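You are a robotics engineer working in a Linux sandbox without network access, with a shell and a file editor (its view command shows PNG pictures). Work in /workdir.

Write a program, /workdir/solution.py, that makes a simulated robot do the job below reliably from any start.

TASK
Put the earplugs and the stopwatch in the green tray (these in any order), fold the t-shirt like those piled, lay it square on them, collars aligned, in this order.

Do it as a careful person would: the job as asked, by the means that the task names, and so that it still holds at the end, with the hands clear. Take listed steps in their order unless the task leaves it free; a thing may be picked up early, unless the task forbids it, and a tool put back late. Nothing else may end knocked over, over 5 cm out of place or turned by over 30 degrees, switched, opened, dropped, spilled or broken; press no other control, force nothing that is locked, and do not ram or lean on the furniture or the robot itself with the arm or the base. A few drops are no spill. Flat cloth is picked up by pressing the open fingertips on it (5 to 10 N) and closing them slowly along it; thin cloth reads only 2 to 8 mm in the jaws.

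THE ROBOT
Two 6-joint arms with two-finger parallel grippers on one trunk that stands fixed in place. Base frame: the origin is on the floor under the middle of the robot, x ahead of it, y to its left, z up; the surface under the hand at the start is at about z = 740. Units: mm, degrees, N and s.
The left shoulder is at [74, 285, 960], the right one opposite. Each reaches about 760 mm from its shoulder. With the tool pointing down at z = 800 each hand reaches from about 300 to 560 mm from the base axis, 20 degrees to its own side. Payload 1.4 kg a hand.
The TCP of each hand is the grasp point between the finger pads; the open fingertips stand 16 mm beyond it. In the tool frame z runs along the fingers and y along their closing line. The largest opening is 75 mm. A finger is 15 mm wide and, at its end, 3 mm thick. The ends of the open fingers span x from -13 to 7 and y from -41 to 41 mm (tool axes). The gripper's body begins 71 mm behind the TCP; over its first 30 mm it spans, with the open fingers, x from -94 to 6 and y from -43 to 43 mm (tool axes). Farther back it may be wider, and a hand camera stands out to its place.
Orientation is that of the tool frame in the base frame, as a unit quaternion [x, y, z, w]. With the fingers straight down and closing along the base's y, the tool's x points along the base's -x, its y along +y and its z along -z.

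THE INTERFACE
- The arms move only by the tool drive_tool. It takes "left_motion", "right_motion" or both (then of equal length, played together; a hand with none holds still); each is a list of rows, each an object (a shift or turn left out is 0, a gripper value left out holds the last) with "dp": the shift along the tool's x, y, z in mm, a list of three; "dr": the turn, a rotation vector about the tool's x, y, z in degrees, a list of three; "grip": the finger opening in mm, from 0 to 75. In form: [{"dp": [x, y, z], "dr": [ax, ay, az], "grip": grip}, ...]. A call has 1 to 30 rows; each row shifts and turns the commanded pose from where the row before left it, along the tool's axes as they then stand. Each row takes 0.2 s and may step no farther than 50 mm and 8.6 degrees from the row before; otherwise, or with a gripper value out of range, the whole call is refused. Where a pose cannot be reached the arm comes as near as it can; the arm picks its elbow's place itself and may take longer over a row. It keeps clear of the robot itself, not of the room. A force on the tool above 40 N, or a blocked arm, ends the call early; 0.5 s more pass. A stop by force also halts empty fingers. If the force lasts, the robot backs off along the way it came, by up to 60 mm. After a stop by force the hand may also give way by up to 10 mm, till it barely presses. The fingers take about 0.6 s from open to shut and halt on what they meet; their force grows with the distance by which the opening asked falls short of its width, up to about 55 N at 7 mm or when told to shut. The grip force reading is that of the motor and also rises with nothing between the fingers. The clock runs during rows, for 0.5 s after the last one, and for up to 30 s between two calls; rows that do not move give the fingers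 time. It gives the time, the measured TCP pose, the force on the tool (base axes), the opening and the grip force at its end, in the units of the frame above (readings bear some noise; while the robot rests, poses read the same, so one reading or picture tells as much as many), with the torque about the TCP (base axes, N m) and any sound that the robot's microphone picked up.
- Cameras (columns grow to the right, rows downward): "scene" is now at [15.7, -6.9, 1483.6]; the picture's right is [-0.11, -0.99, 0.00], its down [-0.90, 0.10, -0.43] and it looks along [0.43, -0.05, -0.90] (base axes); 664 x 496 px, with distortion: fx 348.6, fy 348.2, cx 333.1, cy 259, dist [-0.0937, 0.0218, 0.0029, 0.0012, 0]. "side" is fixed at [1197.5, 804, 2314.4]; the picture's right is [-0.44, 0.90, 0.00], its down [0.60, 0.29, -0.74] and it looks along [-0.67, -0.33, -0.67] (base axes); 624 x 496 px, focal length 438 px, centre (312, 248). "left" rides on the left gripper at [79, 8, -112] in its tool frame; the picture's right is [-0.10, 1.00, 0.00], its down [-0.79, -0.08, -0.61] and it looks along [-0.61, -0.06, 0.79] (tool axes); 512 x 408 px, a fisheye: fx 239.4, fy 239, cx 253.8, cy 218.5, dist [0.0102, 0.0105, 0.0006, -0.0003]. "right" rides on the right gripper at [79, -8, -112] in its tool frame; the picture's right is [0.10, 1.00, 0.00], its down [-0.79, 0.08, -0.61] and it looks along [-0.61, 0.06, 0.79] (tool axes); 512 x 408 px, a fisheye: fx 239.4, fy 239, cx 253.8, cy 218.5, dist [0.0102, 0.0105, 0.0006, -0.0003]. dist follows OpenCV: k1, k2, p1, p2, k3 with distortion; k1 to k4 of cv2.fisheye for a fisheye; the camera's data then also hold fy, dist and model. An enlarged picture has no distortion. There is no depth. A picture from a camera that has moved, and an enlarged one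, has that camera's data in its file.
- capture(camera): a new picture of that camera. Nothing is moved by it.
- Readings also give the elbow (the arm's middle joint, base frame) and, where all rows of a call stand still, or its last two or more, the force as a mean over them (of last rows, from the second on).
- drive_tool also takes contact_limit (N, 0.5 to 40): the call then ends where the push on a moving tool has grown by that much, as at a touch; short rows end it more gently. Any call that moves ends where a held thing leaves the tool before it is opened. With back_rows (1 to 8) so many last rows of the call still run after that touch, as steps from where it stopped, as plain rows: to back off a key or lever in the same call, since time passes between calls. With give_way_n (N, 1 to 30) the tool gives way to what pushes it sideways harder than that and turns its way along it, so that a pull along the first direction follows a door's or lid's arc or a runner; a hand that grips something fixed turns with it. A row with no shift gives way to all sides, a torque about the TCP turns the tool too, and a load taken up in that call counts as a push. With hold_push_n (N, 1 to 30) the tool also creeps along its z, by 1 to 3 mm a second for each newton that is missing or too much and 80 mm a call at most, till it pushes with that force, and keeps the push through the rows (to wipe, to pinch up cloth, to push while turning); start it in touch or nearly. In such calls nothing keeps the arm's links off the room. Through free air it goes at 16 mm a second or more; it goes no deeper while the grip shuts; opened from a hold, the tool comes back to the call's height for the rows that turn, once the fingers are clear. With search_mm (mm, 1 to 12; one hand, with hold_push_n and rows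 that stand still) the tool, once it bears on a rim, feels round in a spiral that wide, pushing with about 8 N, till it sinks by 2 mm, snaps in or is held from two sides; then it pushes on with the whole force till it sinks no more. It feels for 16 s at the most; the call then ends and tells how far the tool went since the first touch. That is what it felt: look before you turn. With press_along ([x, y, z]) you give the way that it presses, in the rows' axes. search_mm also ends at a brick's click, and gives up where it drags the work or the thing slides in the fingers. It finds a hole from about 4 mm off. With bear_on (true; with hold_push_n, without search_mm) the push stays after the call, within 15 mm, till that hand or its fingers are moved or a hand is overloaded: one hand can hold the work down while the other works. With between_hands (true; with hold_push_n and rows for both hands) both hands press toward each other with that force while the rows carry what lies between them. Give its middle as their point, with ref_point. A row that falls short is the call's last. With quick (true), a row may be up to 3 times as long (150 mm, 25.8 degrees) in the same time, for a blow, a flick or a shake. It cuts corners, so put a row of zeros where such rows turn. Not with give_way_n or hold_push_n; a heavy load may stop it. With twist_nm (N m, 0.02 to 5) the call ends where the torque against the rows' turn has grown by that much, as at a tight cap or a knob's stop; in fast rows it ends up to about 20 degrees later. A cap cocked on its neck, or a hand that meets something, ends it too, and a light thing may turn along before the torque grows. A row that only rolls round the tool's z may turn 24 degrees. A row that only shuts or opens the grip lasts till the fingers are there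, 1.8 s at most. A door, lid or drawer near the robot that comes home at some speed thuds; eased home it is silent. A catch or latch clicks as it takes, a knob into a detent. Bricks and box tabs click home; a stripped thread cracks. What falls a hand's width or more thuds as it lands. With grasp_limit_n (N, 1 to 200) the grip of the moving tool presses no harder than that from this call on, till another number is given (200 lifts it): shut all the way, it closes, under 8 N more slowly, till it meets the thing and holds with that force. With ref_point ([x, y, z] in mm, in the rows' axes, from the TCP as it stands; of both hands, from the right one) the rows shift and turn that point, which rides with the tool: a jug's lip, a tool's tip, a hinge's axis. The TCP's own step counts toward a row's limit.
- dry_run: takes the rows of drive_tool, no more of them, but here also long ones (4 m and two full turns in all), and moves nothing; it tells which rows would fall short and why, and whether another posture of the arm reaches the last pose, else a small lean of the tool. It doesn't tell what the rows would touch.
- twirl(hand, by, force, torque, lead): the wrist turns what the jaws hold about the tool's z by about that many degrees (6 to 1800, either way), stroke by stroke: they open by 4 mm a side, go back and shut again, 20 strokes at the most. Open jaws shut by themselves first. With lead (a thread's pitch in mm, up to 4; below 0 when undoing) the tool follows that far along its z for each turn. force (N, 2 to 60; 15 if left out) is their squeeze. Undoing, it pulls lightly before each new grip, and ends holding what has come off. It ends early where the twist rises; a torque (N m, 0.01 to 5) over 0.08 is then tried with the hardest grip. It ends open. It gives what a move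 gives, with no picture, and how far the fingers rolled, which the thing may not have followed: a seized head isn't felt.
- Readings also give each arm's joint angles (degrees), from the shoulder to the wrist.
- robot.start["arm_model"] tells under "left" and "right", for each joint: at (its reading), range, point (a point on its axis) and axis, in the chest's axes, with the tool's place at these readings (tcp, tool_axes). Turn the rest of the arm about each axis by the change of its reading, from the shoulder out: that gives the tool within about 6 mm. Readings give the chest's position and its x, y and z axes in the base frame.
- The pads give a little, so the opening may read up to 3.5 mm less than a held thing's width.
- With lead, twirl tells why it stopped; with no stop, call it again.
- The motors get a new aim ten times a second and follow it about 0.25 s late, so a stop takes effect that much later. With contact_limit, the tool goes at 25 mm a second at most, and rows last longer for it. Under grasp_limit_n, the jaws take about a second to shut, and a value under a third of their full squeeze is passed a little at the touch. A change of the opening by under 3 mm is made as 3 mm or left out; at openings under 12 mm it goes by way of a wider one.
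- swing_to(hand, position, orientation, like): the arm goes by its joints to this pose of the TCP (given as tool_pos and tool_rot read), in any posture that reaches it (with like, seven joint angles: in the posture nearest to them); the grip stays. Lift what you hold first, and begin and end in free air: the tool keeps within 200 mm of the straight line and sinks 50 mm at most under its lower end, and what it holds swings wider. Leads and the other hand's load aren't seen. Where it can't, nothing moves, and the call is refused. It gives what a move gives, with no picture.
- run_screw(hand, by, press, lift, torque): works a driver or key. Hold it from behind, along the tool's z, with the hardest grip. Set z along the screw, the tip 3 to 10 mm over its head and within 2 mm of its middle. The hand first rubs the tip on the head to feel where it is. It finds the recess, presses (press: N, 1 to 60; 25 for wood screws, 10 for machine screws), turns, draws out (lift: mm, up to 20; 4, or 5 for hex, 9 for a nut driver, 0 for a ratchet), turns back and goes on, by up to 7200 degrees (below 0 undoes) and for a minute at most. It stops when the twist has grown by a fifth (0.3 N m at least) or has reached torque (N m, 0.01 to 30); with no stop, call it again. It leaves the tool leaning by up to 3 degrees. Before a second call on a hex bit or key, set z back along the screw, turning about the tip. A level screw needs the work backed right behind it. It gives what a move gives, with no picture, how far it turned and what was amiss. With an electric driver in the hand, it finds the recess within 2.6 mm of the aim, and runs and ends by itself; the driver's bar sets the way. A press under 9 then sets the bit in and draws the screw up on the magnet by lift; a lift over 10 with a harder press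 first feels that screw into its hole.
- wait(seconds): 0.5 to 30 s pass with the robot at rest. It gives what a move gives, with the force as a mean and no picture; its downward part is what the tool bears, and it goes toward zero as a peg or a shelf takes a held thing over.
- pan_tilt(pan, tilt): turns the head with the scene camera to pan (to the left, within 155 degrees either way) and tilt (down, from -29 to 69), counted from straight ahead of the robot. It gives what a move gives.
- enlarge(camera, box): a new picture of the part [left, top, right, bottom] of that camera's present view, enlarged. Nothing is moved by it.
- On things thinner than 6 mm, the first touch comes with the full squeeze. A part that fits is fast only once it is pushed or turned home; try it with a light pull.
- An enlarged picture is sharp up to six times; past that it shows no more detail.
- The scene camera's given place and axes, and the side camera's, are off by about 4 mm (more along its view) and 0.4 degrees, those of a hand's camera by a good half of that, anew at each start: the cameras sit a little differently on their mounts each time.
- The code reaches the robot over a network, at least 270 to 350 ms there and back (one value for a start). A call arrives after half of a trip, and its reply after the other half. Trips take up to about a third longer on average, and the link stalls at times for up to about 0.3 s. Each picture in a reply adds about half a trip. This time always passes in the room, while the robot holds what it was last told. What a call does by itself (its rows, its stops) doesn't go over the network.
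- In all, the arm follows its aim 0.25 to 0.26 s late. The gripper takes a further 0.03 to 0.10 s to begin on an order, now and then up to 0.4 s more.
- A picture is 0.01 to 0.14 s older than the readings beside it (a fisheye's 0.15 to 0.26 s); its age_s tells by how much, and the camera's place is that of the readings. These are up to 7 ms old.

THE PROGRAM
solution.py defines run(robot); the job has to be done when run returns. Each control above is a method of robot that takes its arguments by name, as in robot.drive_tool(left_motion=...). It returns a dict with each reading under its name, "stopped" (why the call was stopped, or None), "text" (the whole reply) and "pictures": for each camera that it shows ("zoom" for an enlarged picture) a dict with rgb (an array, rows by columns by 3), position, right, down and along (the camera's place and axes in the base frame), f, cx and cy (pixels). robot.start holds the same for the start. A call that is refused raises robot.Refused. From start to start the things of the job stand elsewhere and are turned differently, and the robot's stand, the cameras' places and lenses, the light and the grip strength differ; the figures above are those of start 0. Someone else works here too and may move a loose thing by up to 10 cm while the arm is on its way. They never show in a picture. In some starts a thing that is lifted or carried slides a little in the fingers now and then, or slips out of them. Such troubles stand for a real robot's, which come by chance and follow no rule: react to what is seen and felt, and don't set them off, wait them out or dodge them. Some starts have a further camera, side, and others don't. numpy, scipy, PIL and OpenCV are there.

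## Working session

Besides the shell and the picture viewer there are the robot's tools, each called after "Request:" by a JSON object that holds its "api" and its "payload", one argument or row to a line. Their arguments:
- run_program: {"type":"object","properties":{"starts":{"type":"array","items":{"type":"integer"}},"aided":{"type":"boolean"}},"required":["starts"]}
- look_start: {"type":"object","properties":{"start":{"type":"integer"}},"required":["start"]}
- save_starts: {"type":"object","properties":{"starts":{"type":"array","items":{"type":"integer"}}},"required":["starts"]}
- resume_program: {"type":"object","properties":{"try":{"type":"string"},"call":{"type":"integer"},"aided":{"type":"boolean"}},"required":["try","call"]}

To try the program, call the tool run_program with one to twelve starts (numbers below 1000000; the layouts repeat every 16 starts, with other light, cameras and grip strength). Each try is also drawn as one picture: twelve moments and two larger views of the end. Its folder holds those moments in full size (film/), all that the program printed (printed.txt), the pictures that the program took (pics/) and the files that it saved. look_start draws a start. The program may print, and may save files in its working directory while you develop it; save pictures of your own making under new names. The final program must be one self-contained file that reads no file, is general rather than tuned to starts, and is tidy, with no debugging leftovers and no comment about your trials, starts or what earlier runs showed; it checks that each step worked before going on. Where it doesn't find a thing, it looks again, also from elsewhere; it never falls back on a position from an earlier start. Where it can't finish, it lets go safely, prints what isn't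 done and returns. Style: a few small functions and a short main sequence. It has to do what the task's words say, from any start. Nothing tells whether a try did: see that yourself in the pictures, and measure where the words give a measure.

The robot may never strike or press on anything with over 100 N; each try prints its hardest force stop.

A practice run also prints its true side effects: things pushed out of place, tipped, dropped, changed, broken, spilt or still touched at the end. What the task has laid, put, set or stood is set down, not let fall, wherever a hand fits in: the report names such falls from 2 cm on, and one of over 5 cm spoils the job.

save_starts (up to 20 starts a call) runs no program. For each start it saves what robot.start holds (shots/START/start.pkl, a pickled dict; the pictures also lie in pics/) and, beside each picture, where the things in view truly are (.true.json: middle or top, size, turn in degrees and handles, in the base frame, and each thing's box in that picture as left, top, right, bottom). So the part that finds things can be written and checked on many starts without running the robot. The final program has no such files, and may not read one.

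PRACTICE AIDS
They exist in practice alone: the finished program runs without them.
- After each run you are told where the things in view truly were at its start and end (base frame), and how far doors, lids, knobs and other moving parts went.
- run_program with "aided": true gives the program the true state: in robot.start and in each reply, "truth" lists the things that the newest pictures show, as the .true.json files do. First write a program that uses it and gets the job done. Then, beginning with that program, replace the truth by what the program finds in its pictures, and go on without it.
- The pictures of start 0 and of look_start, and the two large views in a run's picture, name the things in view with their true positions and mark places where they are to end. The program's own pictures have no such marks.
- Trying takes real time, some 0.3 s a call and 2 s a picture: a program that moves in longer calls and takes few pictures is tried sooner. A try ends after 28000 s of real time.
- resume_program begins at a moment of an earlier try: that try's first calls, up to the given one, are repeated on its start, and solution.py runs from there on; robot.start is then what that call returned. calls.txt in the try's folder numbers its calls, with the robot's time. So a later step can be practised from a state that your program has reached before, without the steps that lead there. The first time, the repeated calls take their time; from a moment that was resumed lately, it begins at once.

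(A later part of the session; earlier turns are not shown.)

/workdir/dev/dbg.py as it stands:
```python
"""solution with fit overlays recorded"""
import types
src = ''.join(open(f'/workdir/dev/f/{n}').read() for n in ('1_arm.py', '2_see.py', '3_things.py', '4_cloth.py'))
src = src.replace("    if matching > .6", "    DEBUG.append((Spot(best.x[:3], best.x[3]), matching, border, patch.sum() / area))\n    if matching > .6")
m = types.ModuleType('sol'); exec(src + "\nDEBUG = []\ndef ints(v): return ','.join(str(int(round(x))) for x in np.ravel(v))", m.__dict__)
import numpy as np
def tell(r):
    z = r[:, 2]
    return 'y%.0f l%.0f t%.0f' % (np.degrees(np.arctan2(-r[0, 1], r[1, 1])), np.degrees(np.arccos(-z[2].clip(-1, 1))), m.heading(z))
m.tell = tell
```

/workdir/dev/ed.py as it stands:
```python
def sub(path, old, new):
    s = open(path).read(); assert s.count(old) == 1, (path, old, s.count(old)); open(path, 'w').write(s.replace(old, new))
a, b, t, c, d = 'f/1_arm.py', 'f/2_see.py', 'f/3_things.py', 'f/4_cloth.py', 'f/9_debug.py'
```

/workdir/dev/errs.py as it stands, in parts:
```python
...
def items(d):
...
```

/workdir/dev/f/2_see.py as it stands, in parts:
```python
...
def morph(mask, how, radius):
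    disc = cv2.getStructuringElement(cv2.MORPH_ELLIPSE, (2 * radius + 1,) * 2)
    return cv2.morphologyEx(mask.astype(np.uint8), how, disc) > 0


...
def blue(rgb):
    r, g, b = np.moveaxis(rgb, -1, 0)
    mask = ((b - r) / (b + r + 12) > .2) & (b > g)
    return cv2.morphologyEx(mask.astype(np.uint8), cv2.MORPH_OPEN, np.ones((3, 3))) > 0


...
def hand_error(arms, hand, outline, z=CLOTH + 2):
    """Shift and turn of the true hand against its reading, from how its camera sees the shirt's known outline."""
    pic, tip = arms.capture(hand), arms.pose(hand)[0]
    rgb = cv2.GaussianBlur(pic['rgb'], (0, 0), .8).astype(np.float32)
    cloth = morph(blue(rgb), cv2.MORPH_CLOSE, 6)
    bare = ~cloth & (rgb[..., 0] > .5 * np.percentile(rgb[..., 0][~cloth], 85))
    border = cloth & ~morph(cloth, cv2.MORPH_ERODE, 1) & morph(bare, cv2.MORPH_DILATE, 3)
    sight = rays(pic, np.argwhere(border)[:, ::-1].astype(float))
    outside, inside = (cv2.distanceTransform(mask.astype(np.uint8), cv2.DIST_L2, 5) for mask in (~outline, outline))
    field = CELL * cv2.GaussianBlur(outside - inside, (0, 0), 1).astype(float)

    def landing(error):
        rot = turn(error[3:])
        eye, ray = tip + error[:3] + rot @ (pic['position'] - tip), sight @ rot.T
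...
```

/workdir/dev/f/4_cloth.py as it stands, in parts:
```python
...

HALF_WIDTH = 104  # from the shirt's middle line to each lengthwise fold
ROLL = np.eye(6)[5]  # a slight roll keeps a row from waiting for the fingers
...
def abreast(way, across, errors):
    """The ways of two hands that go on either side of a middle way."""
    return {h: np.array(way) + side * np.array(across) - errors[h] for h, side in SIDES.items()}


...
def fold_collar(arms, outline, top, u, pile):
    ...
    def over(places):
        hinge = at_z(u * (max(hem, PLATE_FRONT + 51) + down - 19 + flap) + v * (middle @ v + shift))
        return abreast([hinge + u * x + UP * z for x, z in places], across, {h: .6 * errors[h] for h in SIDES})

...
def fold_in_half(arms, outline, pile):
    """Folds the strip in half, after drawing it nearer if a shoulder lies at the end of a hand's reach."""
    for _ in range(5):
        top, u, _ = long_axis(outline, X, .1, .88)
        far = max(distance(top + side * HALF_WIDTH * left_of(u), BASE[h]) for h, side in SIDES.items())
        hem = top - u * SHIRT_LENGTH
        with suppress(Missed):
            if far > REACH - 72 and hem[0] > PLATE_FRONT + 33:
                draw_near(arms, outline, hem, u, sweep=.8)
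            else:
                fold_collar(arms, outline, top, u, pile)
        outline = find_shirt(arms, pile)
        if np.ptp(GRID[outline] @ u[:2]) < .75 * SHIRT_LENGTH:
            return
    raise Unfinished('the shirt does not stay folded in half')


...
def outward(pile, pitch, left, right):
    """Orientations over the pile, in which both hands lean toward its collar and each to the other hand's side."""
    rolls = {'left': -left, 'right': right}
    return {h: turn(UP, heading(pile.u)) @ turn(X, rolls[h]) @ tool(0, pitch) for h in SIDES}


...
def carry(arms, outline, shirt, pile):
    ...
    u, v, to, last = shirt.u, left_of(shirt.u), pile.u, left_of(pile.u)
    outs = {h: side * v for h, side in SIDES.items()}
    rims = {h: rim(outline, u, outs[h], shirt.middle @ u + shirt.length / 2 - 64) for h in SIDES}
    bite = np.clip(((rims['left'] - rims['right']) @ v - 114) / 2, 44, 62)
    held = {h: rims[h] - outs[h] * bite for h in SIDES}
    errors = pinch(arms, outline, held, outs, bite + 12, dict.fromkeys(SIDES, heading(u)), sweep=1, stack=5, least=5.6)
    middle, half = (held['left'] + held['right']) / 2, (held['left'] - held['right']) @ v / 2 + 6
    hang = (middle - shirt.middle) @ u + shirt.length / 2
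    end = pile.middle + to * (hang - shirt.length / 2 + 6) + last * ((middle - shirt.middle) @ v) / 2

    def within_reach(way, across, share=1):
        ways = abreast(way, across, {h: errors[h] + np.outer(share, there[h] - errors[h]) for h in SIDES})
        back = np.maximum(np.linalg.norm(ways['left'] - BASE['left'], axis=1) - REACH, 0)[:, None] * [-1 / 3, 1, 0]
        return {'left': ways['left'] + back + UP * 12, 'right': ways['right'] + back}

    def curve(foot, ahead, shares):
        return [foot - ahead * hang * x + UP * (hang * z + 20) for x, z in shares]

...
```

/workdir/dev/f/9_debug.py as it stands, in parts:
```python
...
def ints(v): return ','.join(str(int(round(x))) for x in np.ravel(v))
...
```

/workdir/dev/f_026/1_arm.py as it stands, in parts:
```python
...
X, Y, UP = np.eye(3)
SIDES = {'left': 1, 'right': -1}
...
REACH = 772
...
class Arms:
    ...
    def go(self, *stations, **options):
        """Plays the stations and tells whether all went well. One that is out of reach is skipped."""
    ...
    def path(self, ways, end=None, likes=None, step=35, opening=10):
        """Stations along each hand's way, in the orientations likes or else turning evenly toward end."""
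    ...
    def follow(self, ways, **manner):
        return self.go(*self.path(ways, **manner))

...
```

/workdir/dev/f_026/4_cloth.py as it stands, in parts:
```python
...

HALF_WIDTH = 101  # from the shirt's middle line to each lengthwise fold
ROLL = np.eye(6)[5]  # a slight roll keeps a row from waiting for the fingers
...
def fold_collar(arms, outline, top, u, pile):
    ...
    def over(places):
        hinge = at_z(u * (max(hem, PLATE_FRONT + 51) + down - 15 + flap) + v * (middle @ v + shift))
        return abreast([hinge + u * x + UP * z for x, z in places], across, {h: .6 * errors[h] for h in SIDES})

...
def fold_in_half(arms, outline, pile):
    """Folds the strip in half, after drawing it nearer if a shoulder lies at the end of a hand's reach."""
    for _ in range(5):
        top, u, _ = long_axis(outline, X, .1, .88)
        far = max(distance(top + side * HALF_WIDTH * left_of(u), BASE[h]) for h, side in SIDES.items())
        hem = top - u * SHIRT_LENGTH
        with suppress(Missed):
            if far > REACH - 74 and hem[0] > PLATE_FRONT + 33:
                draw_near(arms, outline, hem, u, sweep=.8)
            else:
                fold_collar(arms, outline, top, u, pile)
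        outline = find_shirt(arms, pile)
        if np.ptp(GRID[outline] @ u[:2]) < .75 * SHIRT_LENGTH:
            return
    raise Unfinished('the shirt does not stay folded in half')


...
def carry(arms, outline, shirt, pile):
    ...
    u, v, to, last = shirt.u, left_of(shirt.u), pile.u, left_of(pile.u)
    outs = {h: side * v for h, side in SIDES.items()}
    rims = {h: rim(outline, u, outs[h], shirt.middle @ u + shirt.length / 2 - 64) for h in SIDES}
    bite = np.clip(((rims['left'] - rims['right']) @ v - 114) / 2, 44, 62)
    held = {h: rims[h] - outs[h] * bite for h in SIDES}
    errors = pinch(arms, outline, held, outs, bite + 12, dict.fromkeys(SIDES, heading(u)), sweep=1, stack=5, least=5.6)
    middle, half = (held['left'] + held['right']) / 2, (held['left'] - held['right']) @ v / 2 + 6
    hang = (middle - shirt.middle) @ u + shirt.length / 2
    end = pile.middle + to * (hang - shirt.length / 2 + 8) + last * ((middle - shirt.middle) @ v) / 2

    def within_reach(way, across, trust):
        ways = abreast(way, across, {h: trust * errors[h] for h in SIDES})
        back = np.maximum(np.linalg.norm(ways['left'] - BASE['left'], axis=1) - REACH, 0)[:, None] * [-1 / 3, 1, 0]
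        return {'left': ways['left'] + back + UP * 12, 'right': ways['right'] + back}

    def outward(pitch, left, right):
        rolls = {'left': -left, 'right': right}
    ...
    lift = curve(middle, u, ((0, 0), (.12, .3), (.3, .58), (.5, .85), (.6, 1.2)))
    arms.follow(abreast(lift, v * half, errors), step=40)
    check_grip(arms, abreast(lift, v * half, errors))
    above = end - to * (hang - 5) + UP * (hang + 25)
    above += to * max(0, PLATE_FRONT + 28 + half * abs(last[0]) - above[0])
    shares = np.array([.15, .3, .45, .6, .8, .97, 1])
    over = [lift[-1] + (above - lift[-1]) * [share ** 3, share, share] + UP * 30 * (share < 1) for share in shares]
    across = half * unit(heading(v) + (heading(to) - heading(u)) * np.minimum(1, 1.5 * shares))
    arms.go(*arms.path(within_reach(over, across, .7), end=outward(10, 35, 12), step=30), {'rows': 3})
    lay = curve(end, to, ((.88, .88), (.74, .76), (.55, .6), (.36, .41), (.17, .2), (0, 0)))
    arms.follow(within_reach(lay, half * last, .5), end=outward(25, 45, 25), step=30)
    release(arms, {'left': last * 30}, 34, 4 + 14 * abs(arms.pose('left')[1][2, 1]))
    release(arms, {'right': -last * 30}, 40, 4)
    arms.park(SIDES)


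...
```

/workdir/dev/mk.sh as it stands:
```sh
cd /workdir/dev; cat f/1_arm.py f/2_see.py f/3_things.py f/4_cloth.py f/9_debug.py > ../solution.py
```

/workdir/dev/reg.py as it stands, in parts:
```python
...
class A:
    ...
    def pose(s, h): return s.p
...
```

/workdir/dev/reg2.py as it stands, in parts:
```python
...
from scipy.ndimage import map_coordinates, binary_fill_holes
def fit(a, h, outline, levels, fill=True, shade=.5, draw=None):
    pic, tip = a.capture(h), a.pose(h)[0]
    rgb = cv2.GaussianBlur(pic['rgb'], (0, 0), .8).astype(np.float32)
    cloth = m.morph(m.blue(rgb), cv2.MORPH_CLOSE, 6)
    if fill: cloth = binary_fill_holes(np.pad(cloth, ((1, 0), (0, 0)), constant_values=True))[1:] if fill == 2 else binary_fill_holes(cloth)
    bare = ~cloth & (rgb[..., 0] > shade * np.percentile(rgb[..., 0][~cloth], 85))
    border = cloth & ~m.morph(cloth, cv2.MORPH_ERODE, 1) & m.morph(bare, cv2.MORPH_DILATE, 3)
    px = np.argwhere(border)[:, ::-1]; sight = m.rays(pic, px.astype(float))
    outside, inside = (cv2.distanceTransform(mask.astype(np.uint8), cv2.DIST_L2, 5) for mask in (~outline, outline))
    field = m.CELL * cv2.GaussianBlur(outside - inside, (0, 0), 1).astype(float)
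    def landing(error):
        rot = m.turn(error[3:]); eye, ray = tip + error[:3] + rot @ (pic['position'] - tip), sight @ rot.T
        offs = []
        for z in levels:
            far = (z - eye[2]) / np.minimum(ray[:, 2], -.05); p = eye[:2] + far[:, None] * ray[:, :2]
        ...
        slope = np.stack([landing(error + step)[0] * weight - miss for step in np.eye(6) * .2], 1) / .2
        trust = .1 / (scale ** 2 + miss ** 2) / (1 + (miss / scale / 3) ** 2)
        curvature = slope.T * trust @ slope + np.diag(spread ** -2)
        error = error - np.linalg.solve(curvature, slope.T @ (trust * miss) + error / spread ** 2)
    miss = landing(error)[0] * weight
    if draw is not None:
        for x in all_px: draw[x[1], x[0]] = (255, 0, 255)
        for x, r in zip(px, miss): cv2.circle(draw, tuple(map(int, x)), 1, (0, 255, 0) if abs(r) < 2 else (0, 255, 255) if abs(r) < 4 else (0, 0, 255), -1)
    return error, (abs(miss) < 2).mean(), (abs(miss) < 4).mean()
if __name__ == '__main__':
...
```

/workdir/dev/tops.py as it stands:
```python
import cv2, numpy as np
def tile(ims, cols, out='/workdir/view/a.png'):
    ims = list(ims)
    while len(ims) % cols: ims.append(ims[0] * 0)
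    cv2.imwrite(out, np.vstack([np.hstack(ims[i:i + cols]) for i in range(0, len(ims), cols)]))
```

```bash
cd /workdir/dev; cat > reg3.py <<'E'
import sys, glob, cv2, numpy as np
from multiprocessing import Pool
from errs import items, m
from reg2 import fit
from tops import tile
def one(d):
    out = []
    for k, h, a, o, z in items(d):
        im = a.pic['rgb'][..., ::-1].copy()
        r0 = fit(a, h, o, (z,), 0); r1 = fit(a, h, o, (z,), 2, draw=im)
        cv2.putText(im, f'{d[-2:]} {k} {h} {m.ints(r1[0])} {r0[1]:.2f} {r1[1]:.2f}', (3, 290), 0, .55, (0, 255, 255), 2)
        out.append((d[-2:], k, h, r0, r1, im[:300]))
    return out
if __name__ == '__main__':
    R = sum(Pool().map(one, sorted(glob.glob('/workdir/runs/026_start*'))), [])
    for k in ('fold_sleeve', 'fold_collar', 'swing_round', 'carry'):
        for h in m.SIDES:
            S = [r for r in R if r[1] == k and r[2] == h]
            if S: print(k, h, 'inliers', np.round(np.percentile([r[3][1] for r in S], [0, 25, 50]), 2), 'filled', np.round(np.percentile([r[4][1] for r in S], [0, 25, 50]), 2), 'within 4', np.round(min(r[4][2] for r in S), 2), 'change', m.ints(np.abs([r[4][0] - r[3][0] for r in S]).max(0)))
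    tile([r[5] for r in sorted(R, key=lambda r: r[3][1])[:9]], 3)
E
python reg3.py
```

```text
fold_sleeve left inliers [0.96 0.98 0.99] filled [0.96 0.98 0.99] within 4 1.0 change 0,0,0,0,0,0
fold_sleeve right inliers [0.95 0.98 0.99] filled [0.95 0.98 0.99] within 4 1.0 change 0,0,0,0,0,0
fold_collar left inliers [0.54 0.82 0.85] filled [0.54 0.82 0.85] within 4 0.69 change 0,0,0,0,0,0
fold_collar right inliers [0.   0.68 0.76] filled [0.   0.68 0.76] within 4 0.0 change 0,0,0,0,0,0
swing_round left inliers [0.16 0.36 0.52] filled [0.24 0.48 0.55] within 4 0.35 change 2,6,2,3,1,3
carry left inliers [0.47 0.65 0.71] filled [0.66 0.73 0.78] within 4 0.83 change 0,0,0,0,0,0
carry right inliers [0.11 0.63 0.72] filled [0.71 0.78 0.81] within 4 0.86 change 2,16,3,9,1,2
```

View /workdir/view/a.png

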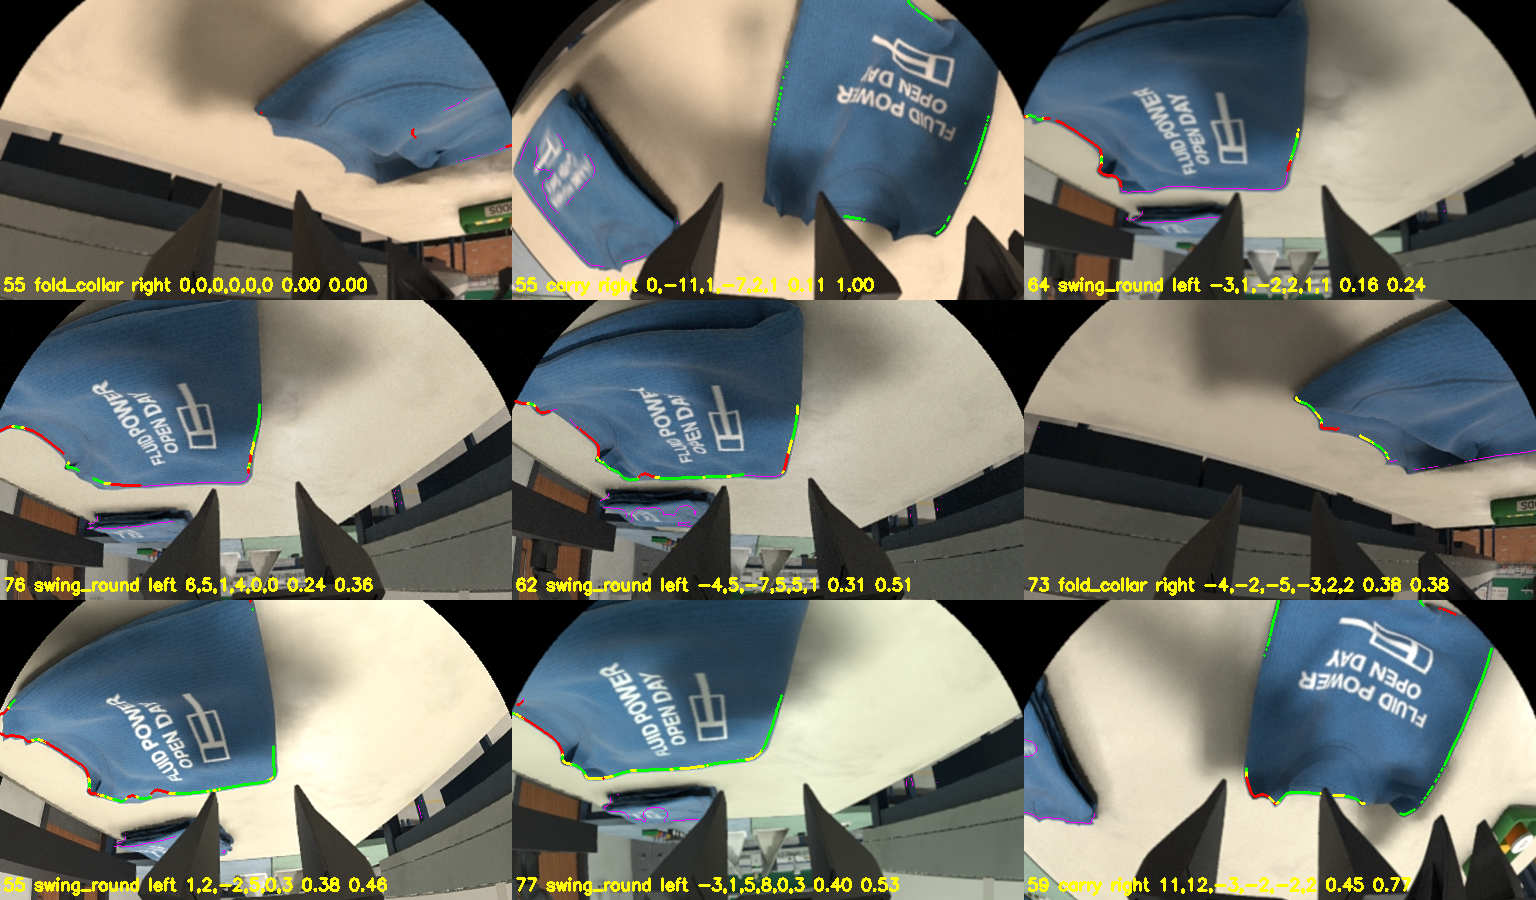

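```bash
cd /workdir/dev; sed -i 's/def fit(a, h, outline, levels, fill=True, shade=.5, draw=None)/def fit(a, h, outline, levels, fill=True, shade=.5, draw=None, band=3)/; s/m.morph(bare, cv2.MORPH_DILATE, 3)/m.morph(bare, cv2.MORPH_DILATE, band)/; s/return error, (abs(miss) < 2).mean(), (abs(miss) < 4).mean()/return error, (abs(miss) < 2).mean(), (abs(miss) < 4).mean(), len(miss)/' reg2.py
cat > reg4.py <<'E'
import glob, numpy as np
from multiprocessing import Pool
from errs import items, m
from reg2 import fit
V = [(0, .5, 3), (1, .5, 3), (1, .5, 5), (1, .4, 5), (1, .33, 4)]
def one(d): return [(d[-2:], k, h, [fit(a, h, o, (z,), f, s, band=b) for f, s, b in V]) for k, h, a, o, z in items(d)]
if __name__ == '__main__':
    R = sum(Pool().map(one, sorted(glob.glob('/workdir/runs/026_start*'))), [])
    for k in ('fold_sleeve', 'fold_collar', 'swing_round', 'carry'):
        for i, v in enumerate(V):
            S = [r[3] for r in R if r[1] == k]; E = np.array([r[i][0] for r in S])
            print(k, v, 'inl', np.round(np.percentile([r[i][1] for r in S], [0, 10, 50]), 2), 'n', m.ints(np.percentile([r[i][3] for r in S], [0, 10, 50])), 'sd', np.round(E.std(0)[:3], 1), 'mean', np.round(E.mean(0)[:3], 1))
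    for s in sorted({r[0] for r in R}): print(s, *['%-26s' % ' '.join(m.ints(r[3][i][0][:3]) for r in R if r[0] == s and r[1] == 'carry') for i in (0, 2, 3)])
E
python reg4.py
```

```text
fold_sleeve (0, 0.5, 3) inl [0.95 0.97 0.99] n 287,359,393 sd [4.8 5.9 3.2] mean [-0.7  0.6  4.4]
fold_sleeve (1, 0.5, 3) inl [0.95 0.97 0.99] n 287,359,393 sd [4.8 5.9 3.2] mean [-0.7  0.6  4.4]
fold_sleeve (1, 0.5, 5) inl [0.95 0.97 0.99] n 347,382,403 sd [4.8 5.9 3.2] mean [-0.7  0.6  4.5]
fold_sleeve (1, 0.4, 5) inl [0.87 0.97 0.99] n 382,410,436 sd [4.7 6.1 3.1] mean [-0.6  0.5  4.5]
fold_sleeve (1, 0.33, 4) inl [0.87 0.97 0.99] n 382,421,446 sd [4.7 6.1 3.1] mean [-0.6  0.5  4.5]
fold_collar (0, 0.5, 3) inl [0.   0.55 0.83] n 16,116,238 sd [4.1 6.8 3.9] mean [-0.1 -1.5 -1.7]
fold_collar (1, 0.5, 3) inl [0.   0.55 0.83] n 16,116,238 sd [4.1 6.8 3.9] mean [-0.1 -1.5 -1.7]
fold_collar (1, 0.5, 5) inl [0.43 0.61 0.8 ] n 44,120,263 sd [4.6 6.8 4.1] mean [-0.  -1.1 -2. ]
fold_collar (1, 0.4, 5) inl [0.2  0.55 0.77] n 115,155,278 sd [4.4 6.4 4.2] mean [ 0.3 -0.4 -1.6]
fold_collar (1, 0.33, 4) inl [0.15 0.56 0.77] n 125,175,288 sd [4.5 6.2 4.3] mean [ 0.3 -0.6 -1.5]
swing_round (0, 0.5, 3) inl [0.16 0.25 0.52] n 269,298,438 sd [5.7 5.4 5. ] mean [ 1.9 -2.9 -4. ]
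swing_round (1, 0.5, 3) inl [0.24 0.37 0.55] n 158,207,398 sd [5.9 5.8 4.8] mean [ 2.1 -2.3 -4.4]
swing_round (1, 0.5, 5) inl [0.31 0.38 0.56] n 185,242,497 sd [6.  6.  4.9] mean [ 1.9 -2.2 -4.7]
swing_round (1, 0.4, 5) inl [0.42 0.44 0.58] n 232,277,533 sd [5.8 6.  5. ] mean [ 2.3 -2.  -4.8]
swing_round (1, 0.33, 4) inl [0.39 0.42 0.59] n 229,267,557 sd [5.9 6.1 4.9] mean [ 2.4 -2.2 -4.7]
carry (0, 0.5, 3) inl [0.11 0.49 0.71] n 313,355,425 sd [4.6 6.  4.4] mean [1.1 0.2 0.4]
carry (1, 0.5, 3) inl [0.66 0.69 0.79] n 119,279,388 sd [4.8 6.4 4.3] mean [ 1.2 -0.4  0.6]
carry (1, 0.5, 5) inl [0.62 0.69 0.78] n 326,391,462 sd [5.  6.9 4.2] mean [ 1.  -0.7  0.3]
carry (1, 0.4, 5) inl [0.7  0.71 0.78] n 377,420,540 sd [5.4 6.9 4. ] mean [ 1.4 -0.7 -0. ]
carry (1, 0.33, 4) inl [0.65 0.72 0.78] n 385,464,589 sd [5.7 6.8 3.9] mean [ 1.6 -0.6 -0.2]
55 -6,-6,-1 2,6,-1            -6,-7,0 -1,-12,1           -5,-8,0 -1,-13,-1         
56 4,-4,0 3,-11,-3            4,-2,0 1,-11,-2            4,-2,0 1,-11,-1           
59 6,-2,-1 10,11,-6           6,-4,-1 10,12,-4           8,-3,-3 11,13,-3          
61 -8,0,-7 -1,0,3             -8,0,-7 -1,0,2             -8,0,-7 -1,0,2            
62 -2,13,9 -4,3,5             -3,15,8 -2,4,5             -2,13,8 2,4,4             
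64 0,10,-2 1,6,-2             -1,10,-1 0,5,-3            -1,11,-1 0,5,-3           
65 6,3,11 -5,-5,2             7,3,11 -6,-5,2             9,3,8 -7,-5,2             
70 5,1,0 8,1,-4               8,2,0 10,1,-4              9,3,-1 10,1,-4            
73 6,-2,3 0,-12,-1            5,-6,-2 1,-13,-2           3,-8,-3 1,-12,-2          
74 0,-1,4 -3,1,-2             1,-1,3 -4,1,-1             2,1,2 -4,1,-1             
76 -5,2,8 2,-5,-2             -7,-1,9 1,-6,-3            -7,-1,8 2,-6,-4           
77 2,-1,-4 6,-1,2             1,-1,-4 6,-1,3             2,-1,-4 6,-1,2            
```

```bash
cd /workdir/dev; cp f_026/* f/; python - <<'E'
from ed import *
sub(c, "HALF_WIDTH = 101 ", "HALF_WIDTH = 104 ")
sub(c, "+ down - 15 + flap)", "+ down - 19 + flap)")
sub(c, "far > REACH - 74", "far > REACH - 72")
sub(b, "cloth = morph(blue(rgb), cv2.MORPH_CLOSE, 6)", "cloth = binary_fill_holes(morph(blue(rgb), cv2.MORPH_CLOSE, 6))")
sub(b, "rgb[..., 0] > .5 * np.percentile", "rgb[..., 0] > .4 * np.percentile")
sub(b, "morph(bare, cv2.MORPH_DILATE, 3)", "morph(bare, cv2.MORPH_DILATE, 5)")
sub(c, '''    def within_reach(way, across, trust):
        ways = abreast(way, across, {h: trust * errors[h] for h in SIDES})
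''', '''    def within_reach(way, across):
        ways = abreast(way, across, {h: errors[h] * [1, 1, .3] for h in SIDES})
''')
sub(c, '''    arms.go(*arms.path(within_reach(over, across, .7), end=outward(10, 35, 12), step=30), {'rows': 3})
    lay = curve(end, to, ((.88, .88), (.74, .76), (.55, .6), (.36, .41), (.17, .2), (0, 0)))
    arms.follow(within_reach(lay, half * last, .5), end=outward(25, 45, 25), step=30)
''', '''    ways = within_reach(over, across)
    arms.go(*arms.path(ways, end=outward(10, 35, 12), step=30), {'rows': 3})
    droop = {h: ways[h][-1][2] - arms.pose(h)[0][2] for h in SIDES}
    levelling = np.outer([1, 1, .7, .4, 0, 0], UP * np.clip(droop['left'] - droop['right'], -16, 16) / 2)
    lay = curve(end, to, ((.88, .88), (.74, .76), (.55, .6), (.36, .41), (.17, .2), (0, 0)))
    arms.follow(within_reach(lay, half * last + levelling), end=outward(25, 45, 25), step=30)
''')
sub(c, "shirt.length / 2 + 8)", "shirt.length / 2 + 6)")
E
sh mk.sh; python fake8.py 13 2>&1 | tail -7 | cut -c1-300
```

```text
[drop -13 tilt 1] see 0,0,0 see 0,0,0 | r earp 772,-371 0,58>0,58 gap 48 off 0,0,0 put 274,159,740 off -3,-7,-19 F -1
[drop -18 tilt 2] see 0,-1,0 see 0,0,0 | l earp 270,150 0,4>-4,4 gap 48 off 0,0,0 put 466,321,741 off -2,0,-12 F 0
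[drop -10 tilt 0] sleeve 4 sleeve 4 strip 683,-62,205 collar 4 4 
packet 414,-101,-180,231,210 _round 4 
packet 335,-61,-11,232,211 pile 331,-449,-1,199 [l4 r4] [l4 r4] [l4 r4] [l4 r4]  4 4 0,0,1 0,-1,1 
packet 329,-459,-2,227,198 
T 309 cpu 39 apart 44 {'jar': array([-42.,   1.,   0.]), 'sw': array([35., -0.,  0.])}
```

```bash
cd /workdir/dev; ls; wc -l f/*.py; cat mk.sh; ls /workdir/runs | tail -5
```

```text
_last.py
_t.py
allz.py
an1.py
an2.py
an3.py
an4.py
an5.py
an6.py
at.py
c1.py
calib.py
calib2.py
calib3.py
calib4.py
calib5.py
calib6.py
calib7.py
calib8.py
cam.py
chk.sh
clr.py
col.py
col2.py
collar_far.py
comp.py
core.py
core0.py
core1.py
core2.py
core3.py
core4.py
dbg.py
e1.py
e10.py
e11.py
e12.py
e13.py
e14.py
e15.py
e16.py
e2.py
e3.py
e4.py
e5.py
e7.py
e8.py
e9.py
ed.py
errs.py
f
f_021
f_023
f_025
f_026
fake.py
fake2.py
fake3.py
fake4.py
fake5.py
fake6.py
fake7.py
fake8.py
hands.py
kin.py
lay.py
lg.py
lib.py
mk.sh
mont.py
objs.py
ov.py
p1.py
p2.py
p3.py
peeks.py
piles.py
pshape.py
reach.py
reg.py
reg2.py
reg3.py
reg4.py
res.py
resume_lay.py
resume_t.py
scan.py
see.py
see1.py
seq.py
seq2.py
seq3.py
t1.py
table.py
tops.py
v19.py
  369 f/1_arm.py
  214 f/2_see.py
  220 f/3_things.py
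  358 f/4_cloth.py
   70 f/9_debug.py
 1231 total
cd /workdir/dev; cat f/1_arm.py f/2_see.py f/3_things.py f/4_cloth.py f/9_debug.py > ../solution.py
026_start74
026_start76
026_start77
027_start64
028_start70
```

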